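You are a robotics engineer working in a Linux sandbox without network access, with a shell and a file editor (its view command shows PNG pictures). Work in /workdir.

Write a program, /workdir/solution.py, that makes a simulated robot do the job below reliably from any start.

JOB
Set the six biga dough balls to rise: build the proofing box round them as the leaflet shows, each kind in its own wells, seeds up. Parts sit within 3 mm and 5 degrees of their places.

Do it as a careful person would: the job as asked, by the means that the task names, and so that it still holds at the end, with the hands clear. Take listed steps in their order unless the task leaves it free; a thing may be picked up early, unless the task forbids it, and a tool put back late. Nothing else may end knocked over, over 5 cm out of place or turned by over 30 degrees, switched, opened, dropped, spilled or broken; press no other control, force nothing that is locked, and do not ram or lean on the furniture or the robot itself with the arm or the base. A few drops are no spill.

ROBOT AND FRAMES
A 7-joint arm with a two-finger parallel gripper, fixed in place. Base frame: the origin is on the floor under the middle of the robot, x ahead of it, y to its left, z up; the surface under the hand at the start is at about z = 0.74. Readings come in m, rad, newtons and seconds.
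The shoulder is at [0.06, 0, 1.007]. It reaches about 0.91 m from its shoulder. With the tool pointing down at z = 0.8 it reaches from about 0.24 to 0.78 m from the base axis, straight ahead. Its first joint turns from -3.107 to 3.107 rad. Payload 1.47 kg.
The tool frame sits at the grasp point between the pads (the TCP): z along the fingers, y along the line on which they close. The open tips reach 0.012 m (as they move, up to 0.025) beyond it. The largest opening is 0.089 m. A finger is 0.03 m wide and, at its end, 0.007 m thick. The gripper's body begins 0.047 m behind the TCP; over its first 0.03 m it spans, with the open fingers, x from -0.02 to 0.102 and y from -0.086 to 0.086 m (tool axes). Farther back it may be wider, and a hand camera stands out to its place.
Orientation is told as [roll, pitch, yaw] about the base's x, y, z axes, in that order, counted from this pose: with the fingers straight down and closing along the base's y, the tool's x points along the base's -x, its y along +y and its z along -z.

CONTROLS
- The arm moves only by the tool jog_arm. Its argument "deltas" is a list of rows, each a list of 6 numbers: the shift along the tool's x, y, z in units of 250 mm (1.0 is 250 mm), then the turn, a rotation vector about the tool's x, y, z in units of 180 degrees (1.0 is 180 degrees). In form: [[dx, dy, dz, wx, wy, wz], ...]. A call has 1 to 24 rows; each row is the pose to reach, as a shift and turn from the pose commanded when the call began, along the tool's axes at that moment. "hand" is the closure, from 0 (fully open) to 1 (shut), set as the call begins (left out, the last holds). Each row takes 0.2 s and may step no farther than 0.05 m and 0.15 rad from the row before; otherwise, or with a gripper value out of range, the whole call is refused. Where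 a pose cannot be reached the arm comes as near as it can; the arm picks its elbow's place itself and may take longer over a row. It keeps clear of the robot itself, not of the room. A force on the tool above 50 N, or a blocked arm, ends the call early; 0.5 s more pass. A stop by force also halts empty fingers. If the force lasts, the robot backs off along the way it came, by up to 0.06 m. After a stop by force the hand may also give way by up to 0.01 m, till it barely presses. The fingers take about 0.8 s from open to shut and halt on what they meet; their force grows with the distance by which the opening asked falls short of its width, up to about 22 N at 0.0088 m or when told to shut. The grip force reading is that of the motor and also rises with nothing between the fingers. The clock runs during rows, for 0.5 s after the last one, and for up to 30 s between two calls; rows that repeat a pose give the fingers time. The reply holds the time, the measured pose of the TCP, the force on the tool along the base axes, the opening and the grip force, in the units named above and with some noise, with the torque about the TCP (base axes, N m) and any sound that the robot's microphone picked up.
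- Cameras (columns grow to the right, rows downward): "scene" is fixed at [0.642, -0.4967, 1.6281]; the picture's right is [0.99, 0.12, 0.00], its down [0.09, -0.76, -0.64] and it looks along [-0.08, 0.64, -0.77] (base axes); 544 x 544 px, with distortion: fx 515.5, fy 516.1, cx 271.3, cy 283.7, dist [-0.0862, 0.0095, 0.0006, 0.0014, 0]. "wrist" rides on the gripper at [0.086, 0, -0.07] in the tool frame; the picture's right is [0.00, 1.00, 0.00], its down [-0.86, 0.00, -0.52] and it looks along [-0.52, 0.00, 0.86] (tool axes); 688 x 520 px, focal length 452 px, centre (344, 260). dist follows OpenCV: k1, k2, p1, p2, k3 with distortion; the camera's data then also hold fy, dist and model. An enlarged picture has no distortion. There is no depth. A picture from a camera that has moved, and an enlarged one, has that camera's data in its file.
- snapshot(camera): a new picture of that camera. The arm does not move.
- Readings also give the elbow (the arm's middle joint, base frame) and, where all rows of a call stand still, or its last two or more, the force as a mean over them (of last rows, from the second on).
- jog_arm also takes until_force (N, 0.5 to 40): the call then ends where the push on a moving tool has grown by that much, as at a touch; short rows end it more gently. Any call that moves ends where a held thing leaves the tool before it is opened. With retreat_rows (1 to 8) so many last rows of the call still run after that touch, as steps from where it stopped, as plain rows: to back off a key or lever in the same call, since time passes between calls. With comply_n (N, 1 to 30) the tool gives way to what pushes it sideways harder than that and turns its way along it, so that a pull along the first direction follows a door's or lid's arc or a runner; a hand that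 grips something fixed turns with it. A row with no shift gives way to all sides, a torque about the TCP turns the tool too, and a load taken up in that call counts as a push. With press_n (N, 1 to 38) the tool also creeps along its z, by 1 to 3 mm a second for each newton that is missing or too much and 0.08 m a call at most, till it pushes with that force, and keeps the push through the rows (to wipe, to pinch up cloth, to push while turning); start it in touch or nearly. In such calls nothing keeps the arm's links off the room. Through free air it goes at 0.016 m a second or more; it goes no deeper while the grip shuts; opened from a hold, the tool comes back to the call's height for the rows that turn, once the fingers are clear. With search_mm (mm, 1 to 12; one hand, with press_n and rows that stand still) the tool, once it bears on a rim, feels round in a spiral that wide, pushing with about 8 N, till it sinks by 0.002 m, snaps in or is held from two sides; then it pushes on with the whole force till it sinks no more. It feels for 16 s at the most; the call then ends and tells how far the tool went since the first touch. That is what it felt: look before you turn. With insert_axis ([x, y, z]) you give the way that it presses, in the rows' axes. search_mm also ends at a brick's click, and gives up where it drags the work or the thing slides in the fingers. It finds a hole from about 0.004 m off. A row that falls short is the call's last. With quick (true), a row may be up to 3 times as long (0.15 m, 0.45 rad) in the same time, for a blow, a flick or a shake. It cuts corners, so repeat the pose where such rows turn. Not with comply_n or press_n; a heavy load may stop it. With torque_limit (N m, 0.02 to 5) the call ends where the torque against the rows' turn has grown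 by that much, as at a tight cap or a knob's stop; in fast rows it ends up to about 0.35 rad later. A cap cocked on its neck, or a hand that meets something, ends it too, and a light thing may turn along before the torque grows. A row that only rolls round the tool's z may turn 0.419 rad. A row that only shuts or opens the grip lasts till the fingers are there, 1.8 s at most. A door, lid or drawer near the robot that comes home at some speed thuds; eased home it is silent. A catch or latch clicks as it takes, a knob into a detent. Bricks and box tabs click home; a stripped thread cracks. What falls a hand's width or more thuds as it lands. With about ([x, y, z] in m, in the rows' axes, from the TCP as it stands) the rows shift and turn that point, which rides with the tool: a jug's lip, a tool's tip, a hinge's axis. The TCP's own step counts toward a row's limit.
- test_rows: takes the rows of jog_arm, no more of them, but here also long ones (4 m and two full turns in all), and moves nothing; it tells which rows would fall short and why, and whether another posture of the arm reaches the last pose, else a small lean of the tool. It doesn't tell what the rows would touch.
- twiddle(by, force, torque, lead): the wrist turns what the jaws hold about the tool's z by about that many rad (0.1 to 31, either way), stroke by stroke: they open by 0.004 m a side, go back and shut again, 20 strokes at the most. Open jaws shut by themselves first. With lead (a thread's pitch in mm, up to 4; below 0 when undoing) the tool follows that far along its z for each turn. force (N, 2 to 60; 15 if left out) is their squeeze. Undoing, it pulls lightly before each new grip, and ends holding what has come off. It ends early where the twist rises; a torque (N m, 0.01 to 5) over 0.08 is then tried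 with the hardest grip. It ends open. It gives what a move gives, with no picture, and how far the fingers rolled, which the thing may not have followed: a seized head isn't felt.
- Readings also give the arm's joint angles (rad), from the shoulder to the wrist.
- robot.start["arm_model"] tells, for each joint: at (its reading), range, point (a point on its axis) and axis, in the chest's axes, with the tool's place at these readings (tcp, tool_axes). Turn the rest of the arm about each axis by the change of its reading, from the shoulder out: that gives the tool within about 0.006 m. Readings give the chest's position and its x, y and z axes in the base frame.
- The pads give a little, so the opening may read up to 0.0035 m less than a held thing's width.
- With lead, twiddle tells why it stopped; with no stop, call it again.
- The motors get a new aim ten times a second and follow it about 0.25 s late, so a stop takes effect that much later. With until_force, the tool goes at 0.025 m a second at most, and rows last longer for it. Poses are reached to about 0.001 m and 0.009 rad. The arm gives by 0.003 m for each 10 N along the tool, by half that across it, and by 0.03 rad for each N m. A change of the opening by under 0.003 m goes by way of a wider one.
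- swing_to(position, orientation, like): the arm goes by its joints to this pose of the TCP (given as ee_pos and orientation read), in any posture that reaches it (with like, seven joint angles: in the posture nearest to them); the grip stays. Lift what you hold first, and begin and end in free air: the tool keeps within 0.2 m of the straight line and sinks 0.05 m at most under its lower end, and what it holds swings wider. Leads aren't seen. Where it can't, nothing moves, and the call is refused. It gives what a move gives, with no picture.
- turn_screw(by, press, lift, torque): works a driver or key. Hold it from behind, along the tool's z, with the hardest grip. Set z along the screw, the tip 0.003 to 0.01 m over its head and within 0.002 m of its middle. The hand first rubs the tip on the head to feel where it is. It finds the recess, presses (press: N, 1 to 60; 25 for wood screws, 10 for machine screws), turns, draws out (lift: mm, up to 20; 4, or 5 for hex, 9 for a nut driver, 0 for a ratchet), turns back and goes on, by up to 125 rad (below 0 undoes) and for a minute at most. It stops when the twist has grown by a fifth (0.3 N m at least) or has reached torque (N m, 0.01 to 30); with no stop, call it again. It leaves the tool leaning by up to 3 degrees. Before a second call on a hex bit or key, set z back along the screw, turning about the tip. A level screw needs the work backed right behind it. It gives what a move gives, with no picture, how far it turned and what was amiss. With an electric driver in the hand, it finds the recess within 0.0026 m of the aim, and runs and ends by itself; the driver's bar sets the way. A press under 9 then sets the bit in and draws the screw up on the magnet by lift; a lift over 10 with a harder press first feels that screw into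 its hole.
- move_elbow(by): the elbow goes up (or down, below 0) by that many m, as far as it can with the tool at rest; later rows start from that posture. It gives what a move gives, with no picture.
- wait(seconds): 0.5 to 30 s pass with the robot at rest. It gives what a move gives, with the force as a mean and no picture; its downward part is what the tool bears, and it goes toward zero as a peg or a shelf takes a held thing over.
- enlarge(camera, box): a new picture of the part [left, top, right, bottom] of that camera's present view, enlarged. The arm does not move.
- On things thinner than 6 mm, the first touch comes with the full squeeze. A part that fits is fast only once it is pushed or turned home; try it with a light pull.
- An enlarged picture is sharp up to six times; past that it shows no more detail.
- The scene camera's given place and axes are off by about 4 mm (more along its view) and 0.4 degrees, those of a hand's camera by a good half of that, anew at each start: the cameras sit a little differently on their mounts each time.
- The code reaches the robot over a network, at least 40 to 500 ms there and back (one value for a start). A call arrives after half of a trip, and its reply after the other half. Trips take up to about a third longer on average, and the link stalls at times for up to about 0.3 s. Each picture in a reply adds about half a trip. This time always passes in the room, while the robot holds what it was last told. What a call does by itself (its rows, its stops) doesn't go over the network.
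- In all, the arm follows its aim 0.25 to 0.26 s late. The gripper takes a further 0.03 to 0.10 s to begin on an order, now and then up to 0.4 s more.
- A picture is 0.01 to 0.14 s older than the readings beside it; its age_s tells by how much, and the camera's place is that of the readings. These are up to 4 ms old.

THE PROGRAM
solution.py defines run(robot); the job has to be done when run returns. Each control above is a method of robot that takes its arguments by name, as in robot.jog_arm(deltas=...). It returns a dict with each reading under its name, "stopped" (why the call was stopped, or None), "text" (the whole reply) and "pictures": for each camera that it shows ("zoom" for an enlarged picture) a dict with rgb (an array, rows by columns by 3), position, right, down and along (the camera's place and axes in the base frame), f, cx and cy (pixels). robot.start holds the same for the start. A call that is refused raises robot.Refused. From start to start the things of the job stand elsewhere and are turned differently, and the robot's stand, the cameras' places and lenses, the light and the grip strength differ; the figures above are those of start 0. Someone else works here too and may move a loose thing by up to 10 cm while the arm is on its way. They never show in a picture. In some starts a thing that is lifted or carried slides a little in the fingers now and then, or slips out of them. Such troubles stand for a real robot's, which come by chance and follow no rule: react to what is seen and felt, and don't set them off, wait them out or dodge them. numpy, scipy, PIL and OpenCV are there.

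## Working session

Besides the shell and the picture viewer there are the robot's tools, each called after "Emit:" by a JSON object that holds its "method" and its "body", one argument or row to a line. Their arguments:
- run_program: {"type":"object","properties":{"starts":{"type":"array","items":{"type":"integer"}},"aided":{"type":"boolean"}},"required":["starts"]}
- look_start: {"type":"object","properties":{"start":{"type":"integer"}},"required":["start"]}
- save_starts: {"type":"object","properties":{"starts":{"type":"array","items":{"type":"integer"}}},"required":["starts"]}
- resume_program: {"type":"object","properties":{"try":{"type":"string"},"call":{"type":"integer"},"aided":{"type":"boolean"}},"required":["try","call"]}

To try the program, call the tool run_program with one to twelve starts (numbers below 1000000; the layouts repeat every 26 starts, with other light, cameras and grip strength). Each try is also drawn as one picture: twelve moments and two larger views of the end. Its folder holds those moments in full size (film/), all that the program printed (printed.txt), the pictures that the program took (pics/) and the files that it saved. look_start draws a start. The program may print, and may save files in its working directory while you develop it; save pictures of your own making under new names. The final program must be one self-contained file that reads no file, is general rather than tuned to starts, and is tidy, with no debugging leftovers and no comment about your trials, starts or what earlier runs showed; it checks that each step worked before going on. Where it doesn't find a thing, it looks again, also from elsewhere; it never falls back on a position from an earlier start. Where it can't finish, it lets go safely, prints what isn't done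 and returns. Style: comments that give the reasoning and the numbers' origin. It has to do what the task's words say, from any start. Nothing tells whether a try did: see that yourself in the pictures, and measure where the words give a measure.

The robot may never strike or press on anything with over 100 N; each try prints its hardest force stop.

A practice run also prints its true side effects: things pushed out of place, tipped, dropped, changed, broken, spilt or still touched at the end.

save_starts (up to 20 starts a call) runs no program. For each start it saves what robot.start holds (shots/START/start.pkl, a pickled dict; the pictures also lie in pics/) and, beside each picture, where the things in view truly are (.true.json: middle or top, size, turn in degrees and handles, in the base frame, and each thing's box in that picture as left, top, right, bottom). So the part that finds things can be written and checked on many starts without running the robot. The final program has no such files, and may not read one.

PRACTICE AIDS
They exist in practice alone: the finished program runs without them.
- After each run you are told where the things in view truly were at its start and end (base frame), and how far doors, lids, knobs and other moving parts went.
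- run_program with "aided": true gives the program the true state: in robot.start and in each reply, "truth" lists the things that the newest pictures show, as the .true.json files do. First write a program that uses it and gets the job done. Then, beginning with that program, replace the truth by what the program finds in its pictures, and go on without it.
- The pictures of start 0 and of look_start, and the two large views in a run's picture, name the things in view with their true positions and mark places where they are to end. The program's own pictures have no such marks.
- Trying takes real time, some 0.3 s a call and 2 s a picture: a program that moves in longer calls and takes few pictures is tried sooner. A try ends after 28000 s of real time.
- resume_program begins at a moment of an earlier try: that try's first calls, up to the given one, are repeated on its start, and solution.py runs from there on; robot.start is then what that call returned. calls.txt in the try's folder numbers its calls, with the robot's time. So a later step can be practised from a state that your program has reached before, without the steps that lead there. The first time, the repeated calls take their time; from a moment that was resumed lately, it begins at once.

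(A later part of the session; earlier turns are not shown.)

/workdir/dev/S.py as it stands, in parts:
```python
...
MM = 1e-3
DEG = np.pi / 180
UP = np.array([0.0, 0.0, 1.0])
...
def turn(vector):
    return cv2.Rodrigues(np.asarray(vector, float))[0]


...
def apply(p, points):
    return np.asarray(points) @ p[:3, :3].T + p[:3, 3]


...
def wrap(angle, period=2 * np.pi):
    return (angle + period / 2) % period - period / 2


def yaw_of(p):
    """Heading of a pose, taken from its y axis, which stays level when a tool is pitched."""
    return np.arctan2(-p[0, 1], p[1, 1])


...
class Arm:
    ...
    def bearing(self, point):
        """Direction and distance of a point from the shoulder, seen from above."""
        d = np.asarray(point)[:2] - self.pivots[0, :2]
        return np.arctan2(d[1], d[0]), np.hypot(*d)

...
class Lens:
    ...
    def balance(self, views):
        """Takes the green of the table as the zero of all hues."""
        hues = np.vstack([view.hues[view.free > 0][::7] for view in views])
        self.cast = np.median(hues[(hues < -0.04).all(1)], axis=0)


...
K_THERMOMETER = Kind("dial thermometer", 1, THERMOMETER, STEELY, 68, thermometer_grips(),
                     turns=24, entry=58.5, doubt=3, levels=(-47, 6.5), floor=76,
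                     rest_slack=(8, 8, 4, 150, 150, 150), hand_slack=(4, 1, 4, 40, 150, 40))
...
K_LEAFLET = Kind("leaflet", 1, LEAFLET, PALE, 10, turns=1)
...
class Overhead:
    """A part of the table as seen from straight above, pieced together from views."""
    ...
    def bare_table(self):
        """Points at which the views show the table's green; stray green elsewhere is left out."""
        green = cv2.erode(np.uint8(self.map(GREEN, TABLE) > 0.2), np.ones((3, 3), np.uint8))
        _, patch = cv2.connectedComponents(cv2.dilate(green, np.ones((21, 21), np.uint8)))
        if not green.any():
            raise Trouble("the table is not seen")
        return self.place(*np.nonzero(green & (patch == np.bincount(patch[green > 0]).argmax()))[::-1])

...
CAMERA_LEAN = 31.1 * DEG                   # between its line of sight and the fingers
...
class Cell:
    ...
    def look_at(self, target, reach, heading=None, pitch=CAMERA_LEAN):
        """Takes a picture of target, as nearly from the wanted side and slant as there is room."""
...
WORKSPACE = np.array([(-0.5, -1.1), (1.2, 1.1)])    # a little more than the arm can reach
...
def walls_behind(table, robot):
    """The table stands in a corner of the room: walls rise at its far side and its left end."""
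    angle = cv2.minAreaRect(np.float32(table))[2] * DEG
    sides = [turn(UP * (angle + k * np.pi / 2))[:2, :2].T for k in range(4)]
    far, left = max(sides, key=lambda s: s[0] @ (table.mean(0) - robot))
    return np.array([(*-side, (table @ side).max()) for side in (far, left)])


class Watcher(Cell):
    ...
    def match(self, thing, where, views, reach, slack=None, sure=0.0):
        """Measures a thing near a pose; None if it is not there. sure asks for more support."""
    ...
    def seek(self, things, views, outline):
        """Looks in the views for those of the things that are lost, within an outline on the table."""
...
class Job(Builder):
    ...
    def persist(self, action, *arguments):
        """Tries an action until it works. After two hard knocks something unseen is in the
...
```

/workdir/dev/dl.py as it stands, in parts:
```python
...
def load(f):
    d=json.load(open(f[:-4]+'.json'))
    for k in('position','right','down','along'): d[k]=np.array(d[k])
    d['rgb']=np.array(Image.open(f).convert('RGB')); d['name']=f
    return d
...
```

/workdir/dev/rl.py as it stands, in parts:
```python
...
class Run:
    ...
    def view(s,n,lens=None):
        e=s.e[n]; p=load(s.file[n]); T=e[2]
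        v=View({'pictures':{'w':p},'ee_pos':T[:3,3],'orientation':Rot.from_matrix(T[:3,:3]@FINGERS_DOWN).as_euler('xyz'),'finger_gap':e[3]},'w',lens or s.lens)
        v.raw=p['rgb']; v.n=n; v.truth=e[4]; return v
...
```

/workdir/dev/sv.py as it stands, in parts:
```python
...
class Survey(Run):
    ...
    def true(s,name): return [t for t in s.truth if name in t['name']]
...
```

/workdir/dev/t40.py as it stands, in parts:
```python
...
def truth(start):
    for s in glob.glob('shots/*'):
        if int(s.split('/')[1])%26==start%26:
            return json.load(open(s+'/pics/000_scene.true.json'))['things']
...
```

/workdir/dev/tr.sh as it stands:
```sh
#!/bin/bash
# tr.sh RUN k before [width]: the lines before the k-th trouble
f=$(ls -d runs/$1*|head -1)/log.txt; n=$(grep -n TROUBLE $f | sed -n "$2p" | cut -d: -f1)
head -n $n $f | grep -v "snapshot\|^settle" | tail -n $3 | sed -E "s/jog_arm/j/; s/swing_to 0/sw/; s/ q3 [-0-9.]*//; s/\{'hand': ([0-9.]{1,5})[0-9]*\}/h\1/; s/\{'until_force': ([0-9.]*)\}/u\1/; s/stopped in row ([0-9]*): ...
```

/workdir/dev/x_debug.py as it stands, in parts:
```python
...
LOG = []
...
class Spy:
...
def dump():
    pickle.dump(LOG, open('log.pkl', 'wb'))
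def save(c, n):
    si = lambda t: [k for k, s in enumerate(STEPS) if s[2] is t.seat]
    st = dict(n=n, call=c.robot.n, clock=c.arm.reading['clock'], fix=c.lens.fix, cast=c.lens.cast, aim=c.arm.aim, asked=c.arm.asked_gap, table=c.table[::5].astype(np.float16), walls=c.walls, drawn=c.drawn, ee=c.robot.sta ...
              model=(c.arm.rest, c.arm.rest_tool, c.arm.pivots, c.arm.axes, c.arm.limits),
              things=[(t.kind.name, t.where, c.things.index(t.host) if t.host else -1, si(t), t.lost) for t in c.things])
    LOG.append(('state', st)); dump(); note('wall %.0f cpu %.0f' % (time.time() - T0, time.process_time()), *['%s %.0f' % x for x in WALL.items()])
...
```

View /workdir/v/a.png

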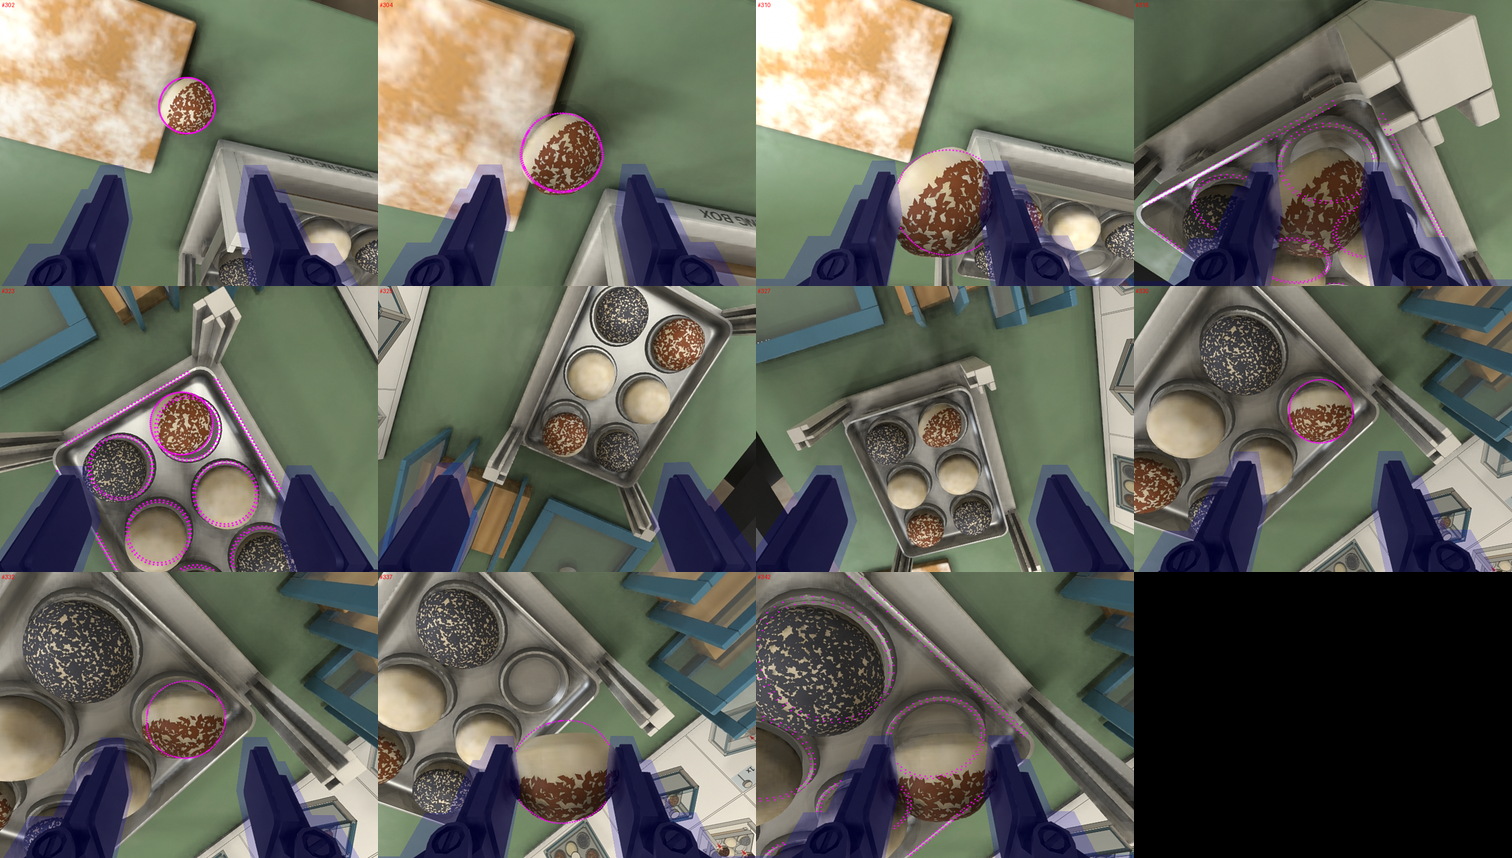

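```bash
cd /workdir; python3 dev/rl.py 029_start74 4 0.55 357 359 362 364 370 376 388 390 395 397 402 415; python3 - <<'EOF'
import sys; sys.path.insert(0,'dev')
from rl import *
r=Run('029_start74')
for n in (302,304,310,316,323,332,337,357,359,364,370,376,388,390,397,402,415):
    for t in r.e[n][4] or []:
        if 'flax' in t['name']: print(n,{k:v for k,v in t.items() if k not in('name','box','boxes')})
EOF
```

```text
302 {'centre': [0.443, -0.091, 0.802], 'size': [0.048, 0.048, 0.036], 'yaw': 88.0, 'tilt': 0, 'foot_top_z': [0.784, 0.82]}
302 {'centre': [0.35, -0.191, 0.764], 'size': [0.048, 0.048, 0.036], 'yaw': 166.0, 'tilt': 47, 'foot_top_z': [0.73, 0.797]}
304 {'centre': [0.443, -0.091, 0.802], 'size': [0.048, 0.048, 0.036], 'yaw': 88.0, 'tilt': 0, 'foot_top_z': [0.784, 0.82]}
304 {'centre': [0.35, -0.191, 0.764], 'size': [0.048, 0.048, 0.036], 'yaw': 166.0, 'tilt': 47, 'foot_top_z': [0.73, 0.797]}
310 {'centre': [0.443, -0.091, 0.802], 'size': [0.048, 0.048, 0.036], 'yaw': 88.0, 'tilt': 0, 'foot_top_z': [0.784, 0.82]}
310 {'centre': [0.35, -0.193, 0.897], 'size': [0.048, 0.048, 0.036], 'yaw': 166.0, 'tilt': 46, 'foot_top_z': [0.864, 0.93]}
316 {'centre': [0.443, -0.091, 0.802], 'size': [0.048, 0.048, 0.036], 'yaw': 88.0, 'tilt': 0, 'foot_top_z': [0.784, 0.82]}
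316 {'centre': [0.505, 0.041, 0.82], 'size': [0.048, 0.048, 0.036], 'yaw': 31.0, 'tilt': 46, 'foot_top_z': [0.787, 0.854]}
323 {'centre': [0.443, -0.091, 0.802], 'size': [0.048, 0.048, 0.036], 'yaw': 88.0, 'tilt': 0, 'foot_top_z': [0.784, 0.82]}
323 {'centre': [0.505, 0.041, 0.807], 'size': [0.048, 0.048, 0.036], 'yaw': 31.0, 'tilt': 47, 'foot_top_z': [0.774, 0.841]}
332 {'centre': [0.443, -0.091, 0.802], 'size': [0.048, 0.048, 0.036], 'yaw': 88.0, 'tilt': 0, 'foot_top_z': [0.784, 0.82]}
332 {'centre': [0.505, 0.041, 0.807], 'size': [0.048, 0.048, 0.036], 'yaw': 31.0, 'tilt': 47, 'foot_top_z': [0.774, 0.841]}
337 {'centre': [0.443, -0.091, 0.802], 'size': [0.048, 0.048, 0.036], 'yaw': 88.0, 'tilt': 0, 'foot_top_z': [0.784, 0.82]}
337 {'centre': [0.508, 0.041, 0.897], 'size': [0.048, 0.048, 0.036], 'yaw': 31.0, 'tilt': 47, 'foot_top_z': [0.863, 0.93]}
357 {'centre': [0.443, -0.091, 0.802], 'size': [0.048, 0.048, 0.036], 'yaw': 87.0, 'tilt': 0, 'foot_top_z': [0.784, 0.82]}
357 {'centre': [0.639, 0.04, 0.764], 'size': [0.048, 0.048, 0.036], 'yaw': -165.0, 'tilt': 47, 'foot_top_z': [0.73, 0.797]}
359 {'centre': [0.443, -0.091, 0.802], 'size': [0.048, 0.048, 0.036], 'yaw': 87.0, 'tilt': 0, 'foot_top_z': [0.784, 0.82]}
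359 {'centre': [0.639, 0.04, 0.764], 'size': [0.048, 0.048, 0.036], 'yaw': -165.0, 'tilt': 47, 'foot_top_z': [0.73, 0.797]}
364 {'centre': [0.443, -0.091, 0.802], 'size': [0.048, 0.048, 0.036], 'yaw': 87.0, 'tilt': 0, 'foot_top_z': [0.784, 0.82]}
364 {'centre': [0.639, 0.04, 0.764], 'size': [0.048, 0.048, 0.036], 'yaw': -165.0, 'tilt': 47, 'foot_top_z': [0.73, 0.797]}
370 {'centre': [0.443, -0.091, 0.802], 'size': [0.048, 0.048, 0.036], 'yaw': 87.0, 'tilt': 0, 'foot_top_z': [0.784, 0.82]}
370 {'centre': [0.638, 0.04, 0.895], 'size': [0.048, 0.048, 0.036], 'yaw': -165.0, 'tilt': 46, 'foot_top_z': [0.861, 0.928]}
376 {'centre': [0.443, -0.091, 0.802], 'size': [0.048, 0.048, 0.036], 'yaw': 87.0, 'tilt': 0, 'foot_top_z': [0.784, 0.82]}
376 {'centre': [0.508, 0.041, 0.822], 'size': [0.048, 0.048, 0.036], 'yaw': 30.0, 'tilt': 46, 'foot_top_z': [0.789, 0.856]}
388 {'centre': [0.443, -0.091, 0.802], 'size': [0.048, 0.048, 0.036], 'yaw': 88.0, 'tilt': 0, 'foot_top_z': [0.784, 0.82]}
388 {'centre': [0.499, 0.048, 0.807], 'size': [0.048, 0.048, 0.036], 'yaw': 27.0, 'tilt': 22, 'foot_top_z': [0.78, 0.833]}
390 {'centre': [0.443, -0.091, 0.802], 'size': [0.048, 0.048, 0.036], 'yaw': 88.0, 'tilt': 0, 'foot_top_z': [0.784, 0.82]}
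390 {'centre': [0.499, 0.048, 0.807], 'size': [0.048, 0.048, 0.036], 'yaw': 27.0, 'tilt': 22, 'foot_top_z': [0.78, 0.833]}
397 {'centre': [0.443, -0.091, 0.802], 'size': [0.048, 0.048, 0.036], 'yaw': 88.0, 'tilt': 0, 'foot_top_z': [0.784, 0.82]}
397 {'centre': [0.499, 0.048, 0.807], 'size': [0.048, 0.048, 0.036], 'yaw': 27.0, 'tilt': 22, 'foot_top_z': [0.78, 0.833]}
402 {'centre': [0.443, -0.091, 0.802], 'size': [0.048, 0.048, 0.036], 'yaw': 88.0, 'tilt': 0, 'foot_top_z': [0.784, 0.82]}
402 {'centre': [0.499, 0.047, 0.895], 'size': [0.048, 0.048, 0.036], 'yaw': 27.0, 'tilt': 22, 'foot_top_z': [0.869, 0.922]}
415 {'centre': [0.443, -0.091, 0.802], 'size': [0.048, 0.048, 0.036], 'yaw': 88.0, 'tilt': 0, 'foot_top_z': [0.784, 0.82]}
415 {'centre': [0.505, 0.038, 0.802], 'size': [0.048, 0.048, 0.036], 'yaw': 12.0, 'tilt': 0, 'foot_top_z': [0.784, 0.82]}
```

View /workdir/v/a.png

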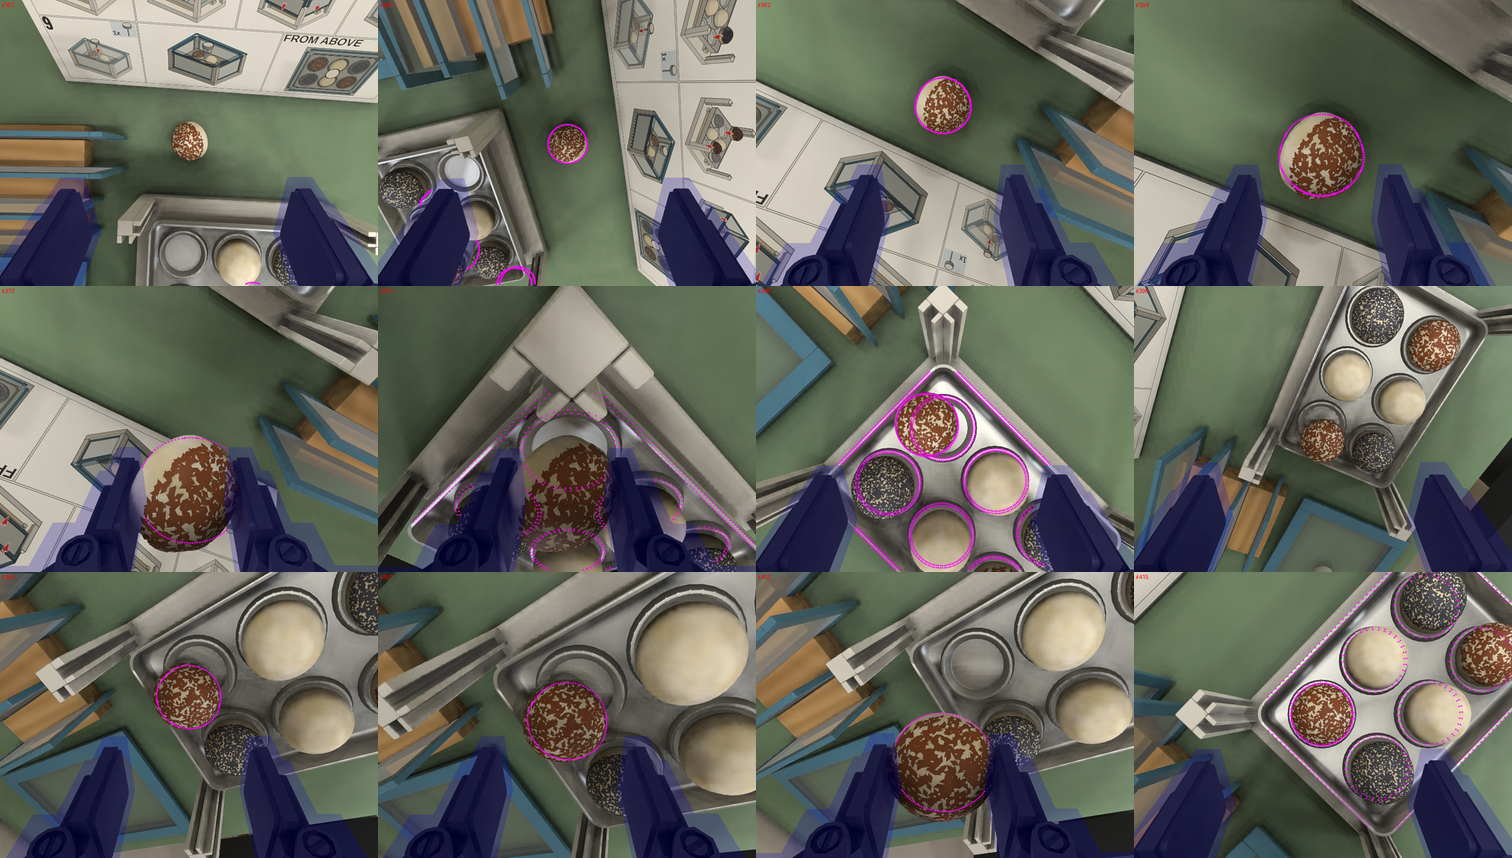

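```bash
cd /workdir; python3 - <<'EOF'
import sys,glob,pickle; sys.path.insert(0,'dev')
import numpy as np, json
seen={}
for d in sorted(glob.glob('runs/0*')):
    try: L=pickle.load(open(d+'/log.pkl','rb'))
    except Exception as e: continue
    s=int(d.split('start')[1])
    for e in L:
        if e[0]=='view' and e[4]:
            for t in e[4]:
                if 'dough' in t['name'] and t['tilt']>3 and t['centre'][2]<0.785:
                    seen.setdefault((s%26,t['name'][:6],tuple(np.round(t['centre'][:2],2))),(d,e[1],t['centre'],t['yaw'],t['tilt']))
for k in sorted(seen): print(k[:2],seen[k])
print()
out={}
for f in sorted(glob.glob('shots/*/pics/*.true.json')):
    T=json.load(open(f)); T=T if isinstance(T,list) else T.get('things',T)
    s=int(f.split('/')[1])
    for t in T:
        if 'dough' in t['name']: out[(s%26,t['name'][:6],tuple(np.round(t['centre'][:2],2)))]=(s,t['centre'],t.get('tilt'))
print(len(out))
for k in sorted(out):
    if out[k][2] and out[k][2]>3: print(k[:2],out[k])
EOF
ls dev; ls runs | awk -F_ '{print $1}' | uniq -c | tr '\n' ' '
```

```text
(1, 'floure') ('runs/016_start27', 2, [0.298, -0.199, 0.764], -179.0, 39)
(3, 'flax s') ('runs/016_start29', 2, [0.274, -0.398, 0.764], 131.0, 37)
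(3, 'poppy ') ('runs/016_start29', 2, [0.269, -0.276, 0.763], -83.0, 25)
(8, 'flax s') ('runs/016_start34', 2, [0.474, -0.022, 0.763], 144.0, 28)
(8, 'poppy ') ('runs/016_start34', 2, [0.583, -0.124, 0.763], 62.0, 25)
(9, 'flax s') ('runs/017_start35', 2, [0.637, -0.013, 0.763], 67.0, 24)
(11, 'poppy ') ('runs/017_start37', 2, [0.566, -0.095, 0.76], 167.0, 8)
(13, 'floure') ('runs/017_start39', 2, [0.321, -0.312, 0.763], 132.0, 27)
(13, 'poppy ') ('runs/017_start39', 2, [0.524, -0.118, 0.763], 109.0, 26)
(15, 'poppy ') ('runs/017_start41', 2, [0.264, -0.491, 0.763], -180.0, 27)
(18, 'floure') ('runs/018_start44', 2, [0.557, -0.035, 0.763], -31.0, 25)
(18, 'floure') ('runs/029_start70', 160, [0.558, -0.034, 0.763], -31.0, 27)
(20, 'flax s') ('runs/018_start46', 2, [0.564, -0.032, 0.764], 125.0, 38)
(21, 'flax s') ('runs/018_start47', 2, [0.328, -0.172, 0.763], -109.0, 29)
(21, 'floure') ('runs/018_start47', 2, [0.33, -0.334, 0.764], -18.0, 37)
(22, 'flax s') ('runs/018_start48', 2, [0.35, -0.191, 0.764], 166.0, 47)
(22, 'flax s') ('runs/029_start74', 357, [0.639, 0.04, 0.764], -165.0, 47)
(23, 'flax s') ('runs/018_start49', 2, [0.475, -0.026, 0.762], -75.0, 20)
(23, 'floure') ('runs/018_start49', 2, [0.308, 0.142, 0.763], 106.0, 23)
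(25, 'floure') ('runs/018_start51', 2, [0.308, 0.197, 0.763], 56.0, 25)

155
(1, 'floure') (1, [0.298, -0.199, 0.764], 39)
(3, 'flax s') (3, [0.274, -0.398, 0.764], 37)
(3, 'poppy ') (3, [0.269, -0.276, 0.763], 25)
(8, 'flax s') (8, [0.474, -0.022, 0.763], 28)
(8, 'poppy ') (8, [0.583, -0.124, 0.763], 25)
(9, 'flax s') (9, [0.637, -0.013, 0.763], 24)
(11, 'poppy ') (11, [0.566, -0.095, 0.76], 8)
(13, 'floure') (13, [0.321, -0.312, 0.763], 27)
(13, 'poppy ') (13, [0.524, -0.119, 0.763], 26)
(15, 'poppy ') (15, [0.264, -0.491, 0.763], 27)
(18, 'floure') (18, [0.557, -0.035, 0.763], 25)
(20, 'flax s') (20, [0.564, -0.032, 0.764], 38)
(21, 'flax s') (21, [0.328, -0.172, 0.763], 29)
(21, 'floure') (21, [0.33, -0.334, 0.764], 37)
(22, 'flax s') (22, [0.35, -0.191, 0.764], 47)
(23, 'flax s') (23, [0.475, -0.026, 0.762], 20)
(23, 'floure') (23, [0.308, 0.142, 0.763], 23)
(25, 'floure') (25, [0.308, 0.197, 0.763], 25)
S.py
build.py
cal0.pkl
dl.py
ed.py
explore_head.py
inh.py
lg.sh
mont.py
par.sh
res.py
rl.py
src
sv.py
t1.py
t10.py
t11.py
t12.py
t13.py
t14.py
t15.py
t16.py
t17.py
t18.py
t19.py
t2.py
t20.py
t21.py
t22.py
t23.py
t24.py
t25.py
t26.py
t27.py
t28.py
t29.py
t3.py
t30.py
t31.py
t32.py
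t33.py
t34.py
t4.py
t40.py
t41.py
t42.py
t43.py
t44.py
t45.py
t46.py
t47.py
t48.py
t49.py
t5.py
t50.py
t51.py
t52.py
t53.py
t54.py
t55.py
t56.py
t57.py
t58.py
t59.py
t6.py
t60.py
t61.py
t62.py
t63.py
t64.py
t65.py
t66.py
t67.py
t68.py
t69.py
t7.py
t70.py
t8.py
t9.py
tr.sh
tt.py
x_aided.py
x_balls.py
x_close.py
x_collect.py
x_debug.py
x_q.py
x_run.py
x_survey.py
x_tmp.py
zb.py
zz.py
      1 003       1 004       1 005       1 006       3 007       3 008       2 009       1 010       1 011       1 012       1 013       1 014       1 015       9 016       9 017       8 018       2 019       2 020       1 021       2 022       4 023       6 024       6 025       4 026       4 027       4 028       6 029 
```

```bash
cd /workdir; grep -n "cand flax\|FOUND\|LOST\|TROUBLE\|=====" runs/029_start71/log.txt | cut -c1-110 | head -90; python3 - <<'EOF'
import sys; sys.path.insert(0,'dev')
from rl import *
r=Run('029_start71')
print([e[1] for e in r.V][:40])
EOF
```

```text
28:FOUND proofing box base [428.04,299.48,737.19] -44.99 1.479e-06
38:FOUND roll pan [697.64,197.61,738.01] -39.25 0
48:FOUND proofing box lid [124.96,459.51,737.72] -48.84 0
58:FOUND terracotta warming tile [275.45,234.08,737.76] -31.42 0
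68:FOUND leaflet [700.81,467.32,741.58] -45.79 0
89:FOUND long side pane [313.34,683.26,747.41] -17.23 1.479e-06
90:FOUND long side pane [301.55,645.12,746.73] -17.16 1.479e-06
111:FOUND short side pane [289.7,606.72,747.11] -17.22 1.207e-06
112:FOUND short side pane [277.85,568.48,747.64] -17.39 3.622e-06
122:FOUND pane stand [513.01,77.17,737.71] -43.65 1.207e-06
135:FOUND wooden rail [551.35,383.32,739.86] -57.89 0
136:FOUND wooden rail [263.06,358.13,738.4] 43.81 0
149:FOUND poppy seed dough ball [666.5,-86.,740.] -0 0
150:FOUND poppy seed dough ball [460.,30.,752.] -0 0
159:   cand flax seed dough ball 0.7024436 0.7978 [717.,-14.5,740.]
160:   cand flax seed dough ball 0.19631995 0.1411 [290.,941.5,740.]
161:   cand flax seed dough ball 0.14720468 0.1134 [1000.,305.5,740.]
162:   cand flax seed dough ball 0.12860325 0.09226 [988.,403.5,752.]
163:FOUND flax seed dough ball [717.,-14.5,740.] -0 0
200:FOUND floured dough ball [847.5,-8.5,740.] -0 0
201:FOUND floured dough ball [533.5,611.,740.] -0 0
220:FOUND thermometer block [788.91,44.46,738.45] -44.56 0
398:FOUND dial thermometer [955.03,156.99,739.96] -0.7265 72.27
523:   cand flax seed dough ball 0.15328884 0.1827 [466.5,925.5,752.]
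524:   cand flax seed dough ball 0.2118006 0.1148 [306.5,968.5,752.]
525:   cand flax seed dough ball 0.15791224 0.06575 [1043.5,230.,740.]
535:FOUND floured board [634.48,-38.79,738.09] -43.4 1.479e-06
598:===== 0 terracotta warming tile after call 48
640:===== 1 wooden rail after call 71
687:===== 2 wooden rail after call 97
752:===== 3 roll pan after call 132
804:===== 4 floured dough ball after call 156
813:TROUBLE the floured dough ball is not where it was
951:FOUND floured dough ball [537.,-7.5,752.] -1.878 0
999:===== 5 floured dough ball after call 202
1012:TROUBLE the floured dough ball is not where it was
1050:FOUND floured dough ball [604.,-6.5,752.] -0 0
1098:===== 6 poppy seed dough ball after call 244
1144:TROUBLE the poppy seed dough ball lies 2.5 mm off
1185:===== 7 poppy seed dough ball after call 297
1236:===== 8 flax seed dough ball after call 329
1345:   cand flax seed dough ball 0.14455977 0.1728 [1040.,69.5,747.]
1346:   cand flax seed dough ball 0.14394948 0.1045 [998.,303.5,740.]
1347:   cand flax seed dough ball 0.19831586 0 [279.,957.,746.]
1461:   cand flax seed dough ball 0.15206814 0.1831 [472.5,926.,740.]
1462:   cand flax seed dough ball 0.20473003 0.08801 [314.5,959.5,752.]
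1463:   cand flax seed dough ball 0.15791224 0.07419 [1044.,226.5,740.]
1464:TROUBLE a flax seed dough ball is nowhere to be seen
1573:   cand flax seed dough ball 0.13263074 0.1708 [528.5,868.5,747.]
1574:   cand flax seed dough ball 0.19417615 0.1106 [300.5,955.,740.]
1575:   cand flax seed dough ball 0.14435637 0.1324 [1000.,308.5,740.]
1689:   cand flax seed dough ball 0.1599234 0.1454 [478.,933.,752.]
1690:   cand flax seed dough ball 0.16921382 0.07322 [1042.5,218.,752.]
1691:   cand flax seed dough ball 0.20383663 0.05293 [331.,989.,752.]
[2, 4, 6, 8, 10, 12, 14, 16, 18, 20, 22, 24, 26, 28, 30, 32, 34, 36, 38, 40, 42, 44, 46, 48, 51, 53, 58, 60, 63, 71, 75, 77, 82, 84, 87, 97, 100, 102, 107, 109]
```

```bash
cd /workdir; dev/tr.sh 029_start72 4 24 170; grep -n "TROUBLE" runs/029_start72/log.txt; tail -22 runs/029_start72/calls.txt | cut -c1-330
```

```text
FOUND dial thermometer [247.38,581.89,763.01] -149.9 92.37
#522 1000.7 j 1 h0.414 [182.2,583.3,983.4] F [0.2,-0.3,0.] [0.,0.01,0.01] gap 52.4/0N 
#523 1005.3 sw [83.5,486.9,931.1] F [0.3,0.6,0.5] [0.,0.01,-0.03] gap 52.4/0N 
 fit THERMOMETER [524.] d [-0.15,0.39,1.08] [-27.38,1.63,-8.97] sup 0.98 0.95 at [247.71,581.62,764.09] -150.45
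#525 1012.5 j 10 u4 [161.5,532.7,802.9] F [0.6,-0.3,0.3] [-0.01,0.,-0.03] gap 52.4/0N 
 fit THERMOMETER [524.,526.] d [-0.11,-0.3,-0.52] [-16.08,-3.48,6.71] sup 0.82 0.62 at [247.65,581.94,763.57] -150.14
#527 1015.5 j 11 u4 [184.6,544.8,771.3] F [0.3,0.2,0.6] [0.01,0.03,0.01] gap 52.4/0N 
#528 1016.6 j 1 h0.752 [184.5,544.7,771.4] F [-0.4,0.,1.] [0.,-0.02,0.01] gap 41.2/21N 
#529 1018.2 j 5 [184.9,545.9,801.] F [-0.1,0.2,-0.2] [0.01,0.,0.] gap 41.2/21N 
#530 1020.4 j 8 [184.4,543.9,935.6] F [-0.3,0.5,-0.5] [-0.01,0.02,0.01] gap 41.2/21N 
 fit THERMOMETER [531.] d [3.73,0.58,-3.7] [-16.09,-2.93,24.42] sup 0.61 0.60 at [249.32,579.31,932.8] -151.84
 fit THERMOMETER [531.] d [3.73,0.58,-3.7] [-16.09,-2.93,24.42] sup 0.61 0.60 at [249.32,579.31,932.8] -151.84
 fit THERMOMETER [531.] d [3.98,0.73,-4.81] [-18.87,15.52,20.11] sup 0.61 0.60 at [248.9,579.03,931.01] -151.75
 fit THERMOMETER [531.] d [4.1,0.6,-6.01] [-23.29,34.3,22.05] sup 0.57 0.56 at [248.52,578.62,929.25] -152.00
 fit THERMOMETER [531.] d [1.29,-0.55,-5.04] [-25.63,58.62,58.15] sup 0.44 0.35 at [247.65,577.37,924.3] -153.67
 fit THERMOMETER [531.] d [5.17,-1.03,-5.3] [-42.97,61.39,53.89] sup 0.44 0.44 at [249.87,578.53,933.47] -154.12
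 fit THERMOMETER [531.] d [3.71,0.59,-3.68] [-15.81,-89.33,24.28] sup 0.59 0.60 at [249.31,579.31,932.83] -151.83
 fit THERMOMETER [531.] d [0.63,-1.15,-2.68] [-37.46,95.37,61.4] sup 0.46 0.47 at [248.47,577.7,926.79] -154.23
 fit THERMOMETER [531.] d [4.43,0.7,-4.74] [-18.96,-73.14,21.28] sup 0.60 0.60 at [248.95,579.04,931.16] -151.80
 fit THERMOMETER [531.] d [-2.86,-0.94,-1.03] [-28.43,151.6,62.51] sup 0.44 0.38 at [247.39,577.24,923.01] -153.90
 fit THERMOMETER [531.] d [4.2,0.7,-5.21] [-21.92,-48.59,21.61] sup 0.54 0.53 at [248.42,578.57,928.97] -151.92
 fit THERMOMETER [531.] d [1.34,0.97,0.34] [-35.58,-7.71,13.3] sup 0.60 0.23 at [250.24,578.81,910.21] -152.04
 fit THERMOMETER [531.] d [6.12,0.92,-7.61] [-26.53,-42.79,10.89] sup 0.55 0.52 at [248.26,578.57,928.41] -151.59
TROUBLE it found no way there; nothing moved
513:TROUBLE the wooden rail is not where it was
932:TROUBLE the flax seed dough ball does not go in
1437:TROUBLE the dial thermometer had to be laid down first
1646:TROUBLE it found no way there; nothing moved
1647:TROUBLE it found no way there; nothing moved
1648:TROUBLE it found no way there; nothing moved
1649:TROUBLE it found no way there; nothing moved
1650:TROUBLE it found no way there; nothing moved
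1651:TROUBLE it found no way there; nothing moved
517 979.3 s jog_arm
518 980.8 s swing_to
519 980.9 s snapshot
520 983.4 s swing_to
521 983.5 s snapshot
522 1000.7 s jog_arm
523 1005.3 s swing_to
524 1005.3 s snapshot
525 1012.5 s jog_arm
526 1012.5 s snapshot
527 1015.5 s jog_arm
528 1016.6 s jog_arm
529 1018.2 s jog_arm
530 1020.4 s jog_arm
531 1020.5 s snapshot
532 1033.0 s swing_to
533 1040.0 s jog_arm
534 1044.2 s jog_arm
535 1045.2 s jog_arm
536 1046.8 s jog_arm
537 1048.8 s jog_arm
538 1049.9 s jog_arm
```

```bash
cd /workdir; python3 dev/rl.py 029_start71 4 0.52 2 4 6 8 10 12 14 16 18 20 22 24
```

```text
(no output)
```

View /workdir/v/a.png

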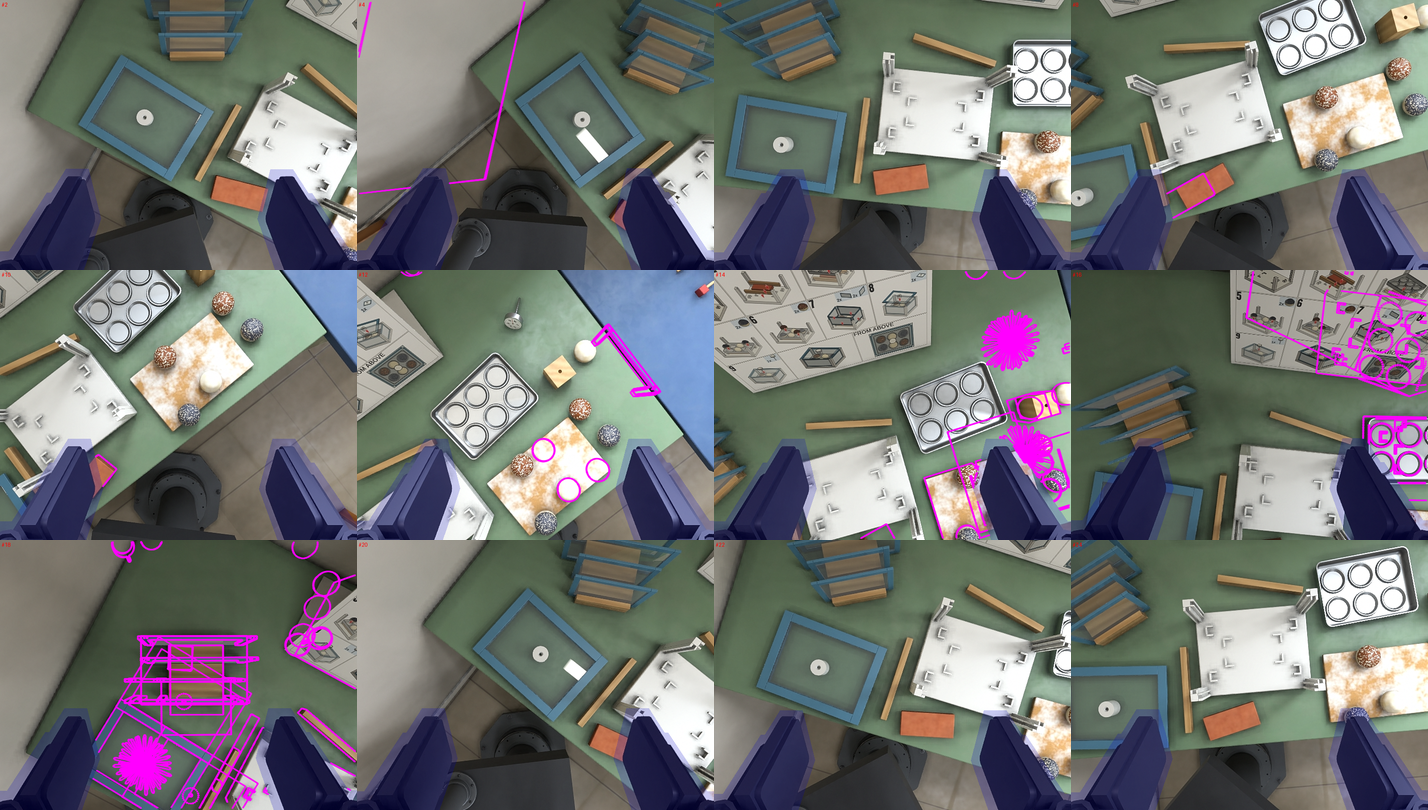

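```bash
cd /workdir; cat dev/t28.py | head -50; cat dev/t70.py; cat dev/par.sh; cat dev/ed.py; cat dev/dl.py | head -40
```

```text
from t27 import *
import inspect,textwrap
r,c=state('019_start51'); a=c.arm
src=textwrap.dedent(inspect.getsource(Arm.posture)).replace('q[3] > 0.6','q[3] > -.1').replace('range(20)','range(40)').replace('+ 0.2','+ 0.0'); exec(src)
for q4 in np.arange(-.1,1.01,.15):
    q=np.array([0,1.2,0,q4,0,0,0.]); lo=[]
    for q2 in np.arange(.6,1.8,.002):
        q[1]=q2; q[5]=np.pi-q2-q4; T=a.forward(q)[0]; lo.append((abs(T[2,3]-.883),T[0,3]-.06,q2,q[5]))
    print('%.2f'%q4,np.array(min(lo)[1:]).round(3).tolist(),end='; ')
print()
def q4(tool):
    q=posture(a,tool); return -1 if q is None else q[3]
for n in range(26):
    ts={}
    for f in glob.glob('shots/%d/pics/*.true.json'%n):
        d=json.load(open(f)); d=d if isinstance(d,list) else d.get('things',d)
        for t in d:
            if 'pane' in t['name'] and 'stand' not in t['name']: ts[tuple(t['centre'])]=t
    t=max(ts.values(),key=lambda t:np.hypot(*t['centre'][:2])); w=level(*t['centre'][:2],.748,t['yaw']*DEG)
    b,rr=a.bearing(t['centre']); out=[]
    if rr<.69: continue
    for pitch in (0,15,30,45):
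        for off in (0,36,70):
            out.append(max(q4(raised(w@Grip((s*off,0,80),0,5,y,p).tool,.03)) for s in(1,-1) for y in (0,180) for p in(pitch,-pitch)))
    print(n,t['name'][:5],'r %.3f ang %3.0f'%(rr,wrap(b-t['yaw']*DEG-np.pi/2,np.pi)/DEG),np.array(out))
from rl import *
import types,sys
def restore(c, st):
    a = c.arm; a.rest, a.rest_tool, a.pivots, a.axes, a.limits = st["model"]
    c.lens.fix, c.lens.cast, c.table = st['fix'], st['cast'], st['table'].astype(float); c.walls = st.get('walls', c.walls); c.drawn = st.get('drawn', 0); c.arm.aim = st['aim']; c.arm.asked_gap = st['asked']
    for t, (k, w, h, si, lost) in zip(c.things, st['things']):
        t.home = w; t.where, t.host, t.seat, t.lost = w, c.things[h] if h >= 0 else None, STEPS[si[0]][2] if si else None, lost
def cell(d,k=0):
    r=Run(d); st=[e[1] for e in r.log if e[0]=='state'][k]
    s0=pickle.load(open(glob.glob('shots/*/start.pkl')[0],'rb'))
    c=Job(types.SimpleNamespace(start=s0)); restore(c,st); return r,c
if __name__=='__main__':
    r,c=cell('028_start68'); t=c.one(K_TILE); goal=c.one(K_BASE).where@STEPS[0][2]
    cloud=c.obstacles(t,t.where)
    for g in K_TILE.grips:
        tool=t.where@g.taking
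        near={o.kind.name:round(c.room(tool,g.width+APPROACH_PLAY,o.cloud)/MM,1) for o in c.others(t)}
        print('%.1f'%g.cost,'lean %.0f'%(lean_of(tool)/DEG),c.reaches(tool),sorted(near.items(),key=lambda x:x[1])[:2],c.best_place(t,inverse(g.tool),g.width,[goal])[0])
    v=r.view(sorted(r.e)[1]); 
    n=min(sorted(r.e)[:12],key=lambda n:np.linalg.norm(r.view(n).project(t.where[:3,3])[0]-(344,230))); Image.fromarray(r.view(n).raw).save('v/a.png')
#!/bin/bash
# par.sh script : runs it on all survey starts, in two halves
export OMP_NUM_THREADS=1 OPENBLAS_NUM_THREADS=1
python3 $1 $(seq 26 38) > /tmp/a.txt 2>&1 & python3 $1 $(seq 39 51) > /tmp/b.txt 2>&1; wait; cat /tmp/a.txt /tmp/b.txt
def sub(f,a,b,n=1):
    p='/workdir/dev/src/'+f; s=open(p).read(); assert s.count(a)>=1,(f,a)
    if n==1: assert s.count(a)==1,(f,a,s.count(a))
    open(p,'w').write(s.replace(a,b))
def between(f,a,b,new):
    p='/workdir/dev/src/'+f; s=open(p).read(); i=s.index(a); j=s.index(b,i) if b else len(s)
    open(p,'w').write(s[:i]+new+s[j:])
import numpy as np, json, cv2, glob, pickle
from PIL import Image, ImageDraw
from scipy.spatial.transform import Rotation as Rot
def load(f):
    d=json.load(open(f[:-4]+'.json'))
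    for k in('position','right','down','along'): d[k]=np.array(d[k])
    d['rgb']=np.array(Image.open(f).convert('RGB')); d['name']=f
    return d
def Rz(a): return Rot.from_euler('z',a).as_matrix()
def proj(p,P):
    d=np.asarray(P)-p['position']; z=d@p['along']
    return np.stack([p['cx']+p['f']*(d@p['right'])/z,p['cy']+p['f']*(d@p['down'])/z],-1)
def rect(p,o,ex,ey,xr,yr,res,grid=10):
    xs=np.arange(xr[0],xr[1],res);ys=np.arange(yr[1],yr[0],-res)
    X,Y=np.meshgrid(xs,ys); P=np.array(o)+X[...,None]*1e-3*np.array(ex)+Y[...,None]*1e-3*np.array(ey)
    uv=(proj(p,P)-0.5).astype(np.float32)
    im=Image.fromarray(cv2.remap(p['rgb'],uv[...,0],uv[...,1],cv2.INTER_CUBIC)); d=ImageDraw.Draw(im,'RGBA')
    for x in range(int(np.ceil(xr[0]/grid))*grid,int(xr[1]),grid):
        u=(x-xr[0])/res; d.line([u,0,u,im.height],fill=(255,0,0,70)); d.text((u+1,0),str(x),fill='yellow')
    for y in range(int(np.ceil(yr[0]/grid))*grid,int(yr[1]),grid):
        v=(yr[1]-y)/res; d.line([0,v,im.width,v],fill=(255,0,0,70)); d.text((0,v),str(y),fill='yellow')
    return np.array(im)
import S
from mont import mont
MOUNT=None
def view(f,lens,gap=0.0888):
    p=load(f) if isinstance(f,str) else f
    C=S.pose(p['position'],Rot.from_matrix(np.c_[p['right'],p['down'],p['along']]).as_matrix())
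    M=S.pose([0.0853,-0.0002,-0.0707],Rot.from_matrix(np.c_[[-0.0016,1,-0.0005],[-0.8562,-0.0016,-0.5166],[-0.5166,-0.0005,0.8562]]).as_matrix())
    T=C@S.inverse(M)
    r={'pictures':{'w':p},'ee_pos':T[:3,3],'orientation':Rot.from_matrix(T[:3,:3]@S.FINGERS_DOWN).as_euler('xyz'),'finger_gap':gap}
    v=S.View(r,'w',lens); v.raw=p['rgb']; v.name=p.get('name'); return v
def draw(v,items,scale=1,crop=None,hiding=()):
    im=np.clip(getattr(v,'raw',v.rgb),0,255).astype(np.uint8).copy()
    im[v.free==0]=(im[v.free==0]*.8).astype(np.uint8)+np.array([0,0,40],np.uint8)
    im=cv2.resize(im,None,fx=scale,fy=scale,interpolation=cv2.INTER_CUBIC)
    allp=[]
    for sh,w in items:
        rows=S.visible_edges(v,sh,w,hiding)
        if not len(rows): continue
```

```bash
cd /workdir; cat > dev/t71.py <<'EOF'
"""replay first survey of runs; report misses and false finds"""
from rl import *
import types,sys,re,time
import S
S.note=lambda *a:None; S.QUIET=True
S0=pickle.load(open(glob.glob('shots/*/start.pkl')[0],'rb'))
def survey_views(r):
    ns=[]
    for l in open(r.dir+'/log.txt'):
        m=re.match(r'#(\d+) snapshot',l)
        if m: ns.append(int(m.group(1)))
        elif not l.startswith('#') and ns: break
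    return ns
def truths(r):
    T={}
    first=[e[1] for e in r.log if e[0]=='state']
    last=first[0]['call'] if first else 1e9
    for e in r.V:
        if e[1]<=last:
            for t in e[4] or []: T.setdefault((t['name'],tuple(np.round(t['centre'][:2],3))),t)
    return list(T.values())
def prepared(d):
    r=Run(d); c=Job(types.SimpleNamespace(start=S0))
    views=[r.view(n,c.lens) for n in survey_views(r)]
    c.lens.balance(views); c.table=Overhead(views,WORKSPACE).bare_table(); c.walls=walls_behind(c.table,np.array([.06,0]))
    return r,c,views
def report(r,c):
    T=truths(r); out=[]
    for t in c.things:
        nm={'pane stand':'slotted pane stand'}.get(t.kind.name,t.kind.name)
        tt=[x for x in T if x['name']==nm]
        if t.lost: out.append('lost '+nm); continue
        if not tt: out.append('? '+nm); continue
        m=apply(t.where,t.kind.shape.middle)
        x=min(tt,key=lambda x:np.hypot(*(np.array(x['centre'][:2])-m[:2])))
        e=(np.array(x['centre'][:2])-m[:2])@turn(UP*yaw_of(t.where))[:2,:2]/MM
        if np.hypot(*e)>(25 if t.kind in(K_THERMOMETER,K_LEAFLET) else 8): out.append('OFF %s %s %.0f'%(nm,e.round(0),wrap(yaw_of(t.where)-x['yaw']*DEG,np.pi)/DEG))
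    return out
RUNS=[d for d in sorted(glob.glob('runs/0*')) if d[5:8]>='016']
if __name__=='__main__':
    for d in RUNS[int(sys.argv[1])::2]:
        try:
            t0=time.time(); r,c,views=prepared(d)
            if len(views)<4: continue
            c.seek(c.things,views,c.table)
            print(d[5:],len(views),'%.0fs'%(time.time()-t0),'; '.join(report(r,c)),flush=True)
        except Exception as e: print(d,'ERR',repr(e)[:80],flush=True)
EOF
cat > dev/two.sh <<'EOF'
#!/bin/bash
export OMP_NUM_THREADS=1 OPENBLAS_NUM_THREADS=1
python3 $1 0 ${@:2} > /tmp/a.txt 2>&1 & python3 $1 1 ${@:2} > /tmp/b.txt 2>&1; wait; cat /tmp/a.txt /tmp/b.txt | sort
EOF
chmod +x dev/two.sh; dev/two.sh dev/t71.py
```

```text
Still running in the background as job /tmp/bash_jobs.1000/3e250d4bffec (pid 10807).
```

```bash
cd /workdir; cat > dev/x_tilt.py <<'EOF'
def run(robot):
    robot = Spy(robot); robot.limit = 400
    try:
        c = Job(robot); c.persist(c.get_ready); LOG.append(('lens', c.lens.fix)); save(c, 0)
        balls = [t for t in robot.truth.values() if 'dough' in t['name']]
        plain = [t for t in balls if t['tilt'] < 3]
        todo = [t for t in balls if t['tilt'] > 3] + [t for t in plain if 'floured' in t['name']] + [t for t in plain if 'floured' not in t['name']][:1]
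        for t in todo:
            middle = np.array(t['centre']); facing = c.arm.bearing(middle)[0] + np.pi; ns = []
            for side, slant in ((-1.2, 40), (0, 0), (1.2, 40), (np.pi, 30)):
                try: ns.append(c.look_at(middle, 0.24, facing + side, CAMERA_LEAN - slant * DEG).n)
                except Trouble as e: print(e)
            LOG.append(('ball', t, ns))
    except Exception: print(traceback.format_exc()[-500:])
    dump()
EOF
sleep 200; cat /tmp/a.txt /tmp/b.txt | sort
```

```text
016_start26 12 102s lost proofing box base; ? leaflet; ? slotted pane stand; lost wooden rail; ? floured board; ? thermometer block; ? dial thermometer
016_start27 12 100s lost terracotta warming tile; ? leaflet; lost long side pane; OFF short side pane [31. 41.] -0; lost short side pane; ? slotted pane stand; ? floured board; ? thermometer block; ? dial thermometer
016_start28 12 98s ? leaflet; lost slotted pane stand; ? floured board; ? thermometer block; ? dial thermometer
016_start29 12 87s lost terracotta warming tile; lost leaflet; lost short side pane; lost slotted pane stand; lost wooden rail; lost wooden rail; ? floured board; ? thermometer block; ? dial thermometer
016_start30 12 102s ? leaflet; lost slotted pane stand; ? floured board; ? thermometer block; ? dial thermometer
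016_start31 11 94s ? leaflet; ? slotted pane stand; ? floured board; ? thermometer block; ? dial thermometer
016_start32 11 95s ? leaflet; lost slotted pane stand; ? floured board; ? thermometer block; ? dial thermometer
016_start33 12 107s ? leaflet; ? slotted pane stand; ? floured board; ? thermometer block; ? dial thermometer
016_start34 10 82s lost leaflet; lost long side pane; lost long side pane; lost short side pane; lost short side pane; lost slotted pane stand; ? floured board; ? thermometer block
017_start35 12 105s ? leaflet; ? slotted pane stand; ? floured board; ? thermometer block; ? dial thermometer
017_start36 12 101s lost terracotta warming tile; ? leaflet; ? slotted pane stand; ? floured board; ? thermometer block; ? dial thermometer
017_start37 12 101s ? leaflet; lost slotted pane stand; ? floured board; ? thermometer block
017_start38 11 89s ? leaflet; ? slotted pane stand; ? floured board; ? thermometer block; ? dial thermometer
017_start39 12 98s ? leaflet; ? slotted pane stand; ? floured board; ? thermometer block; ? dial thermometer
017_start40 12 94s ? leaflet; lost slotted pane stand; lost floured dough ball; ? floured board; ? thermometer block; ? dial thermometer
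```

```bash
cd /workdir; kill -- -$(cat /tmp/bash_jobs.1000/3e250d4bffec/pid); for d in runs/029*; do grep "^wall" $d/log.txt | sed -n '1p;$p'; done; for d in runs/029*; do stat -c '%y %n' $d/log.txt $d/film.png; done | cut -c12-19,36-; python3 - <<'EOF'
import json,glob
for n in range(26):
    o={}
    for f in glob.glob('shots/%d/pics/*.true.json'%n):
        d=json.load(open(f)); d=d if isinstance(d,list) else d.get('things',d)
        for t in d: o[t['name']]=t
    print(n,[k[:7] for k in('leaflet','slotted pane stand','floured board','thermometer block','dial thermometer') if k in o], o.get('leaflet',{}).get('size'))
EOF
```

```text
wall 389 cpu 129 swing_to 36 snapshot 24
wall 1582 cpu 338 swing_to 127 snapshot 192 jog_arm 683
wall 385 cpu 126 swing_to 38 snapshot 22
wall 616 cpu 140 swing_to 47 snapshot 62 jog_arm 166
wall 521 cpu 203 swing_to 68 snapshot 45
wall 1331 cpu 367 swing_to 151 snapshot 154 jog_arm 437
wall 358 cpu 127 swing_to 35 snapshot 22
wall 1462 cpu 251 swing_to 106 snapshot 193 jog_arm 712
wall 398 cpu 130 swing_to 41 snapshot 27
wall 1929 cpu 316 swing_to 159 snapshot 257 jog_arm 974
wall 551 cpu 247 swing_to 80 snapshot 49
wall 2120 cpu 497 swing_to 204 snapshot 280 jog_arm 931
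04:51:08 runs/029_start69/log.txt
00:00:00 runs/029_start69/film.png
04:43:37 runs/029_start70/log.txt
00:00:00 runs/029_start70/film.png
04:52:42 runs/029_start71/log.txt
00:00:00 runs/029_start71/film.png
04:53:27 runs/029_start72/log.txt
00:00:00 runs/029_start72/film.png
04:56:56 runs/029_start73/log.txt
00:00:00 runs/029_start73/film.png
05:00:23 runs/029_start74/log.txt
00:00:00 runs/029_start74/film.png
0 [] None
1 [] None
2 [] None
3 [] None
4 ['dial th'] None
5 [] None
6 [] None
7 [] None
8 [] None
9 [] None
10 [] None
11 [] None
12 [] None
13 [] None
14 [] None
15 [] None
16 [] None
17 [] None
18 [] None
19 [] None
20 [] None
21 [] None
22 ['dial th'] None
23 [] None
24 [] None
25 [] None
```

```bash
cd /workdir; cat > dev/t72.py <<'EOF'
import pickle,glob,numpy as np
T={}
for d in sorted(glob.glob('runs/0*')):
    try: L=pickle.load(open(d+'/log.pkl','rb'))
    except Exception: continue
    s=int(d.split('start')[1])%26
    for e in L:
        if e[0]=='view' and e[4]:
            for t in e[4]:
                if t['name'] in('leaflet','slotted pane stand','floured board','thermometer block','dial thermometer','proofing box base'): T.setdefault(s,{}).setdefault(t['name'],t)
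pickle.dump(T,open('dev/extra.pkl','wb'))
for s in sorted(T):
    o=T[s]; b=o['proofing box base']; l=o.get('leaflet')
    a=np.radians(l['yaw']) if l else 0; R=np.array([[np.cos(a),np.sin(a)],[-np.sin(a),np.cos(a)]])
    print(s,[k[:5] for k in o][1:], l and ((R@(np.array(l['centre'][:2])-b['centre'][:2])).round(3).tolist(),l['yaw'],l['size']))
EOF
python3 dev/t72.py
```

```text
0 [] None
1 ['dial '] None
2 [] None
3 [] None
4 [] None
5 [] None
6 [] None
7 [] None
8 ['dial '] None
9 [] None
10 [] None
11 ['dial '] None
12 ['dial ', 'therm', 'slott', 'flour', 'leafl'] ([0.036, 0.375], -43.0, [0.42, 0.193, 0.265])
13 [] None
14 [] None
15 [] None
16 [] None
17 [] None
18 [] None
19 [] None
20 [] None
21 [] None
22 ['dial '] None
23 [] None
24 ['dial '] None
25 ['dial '] None
```

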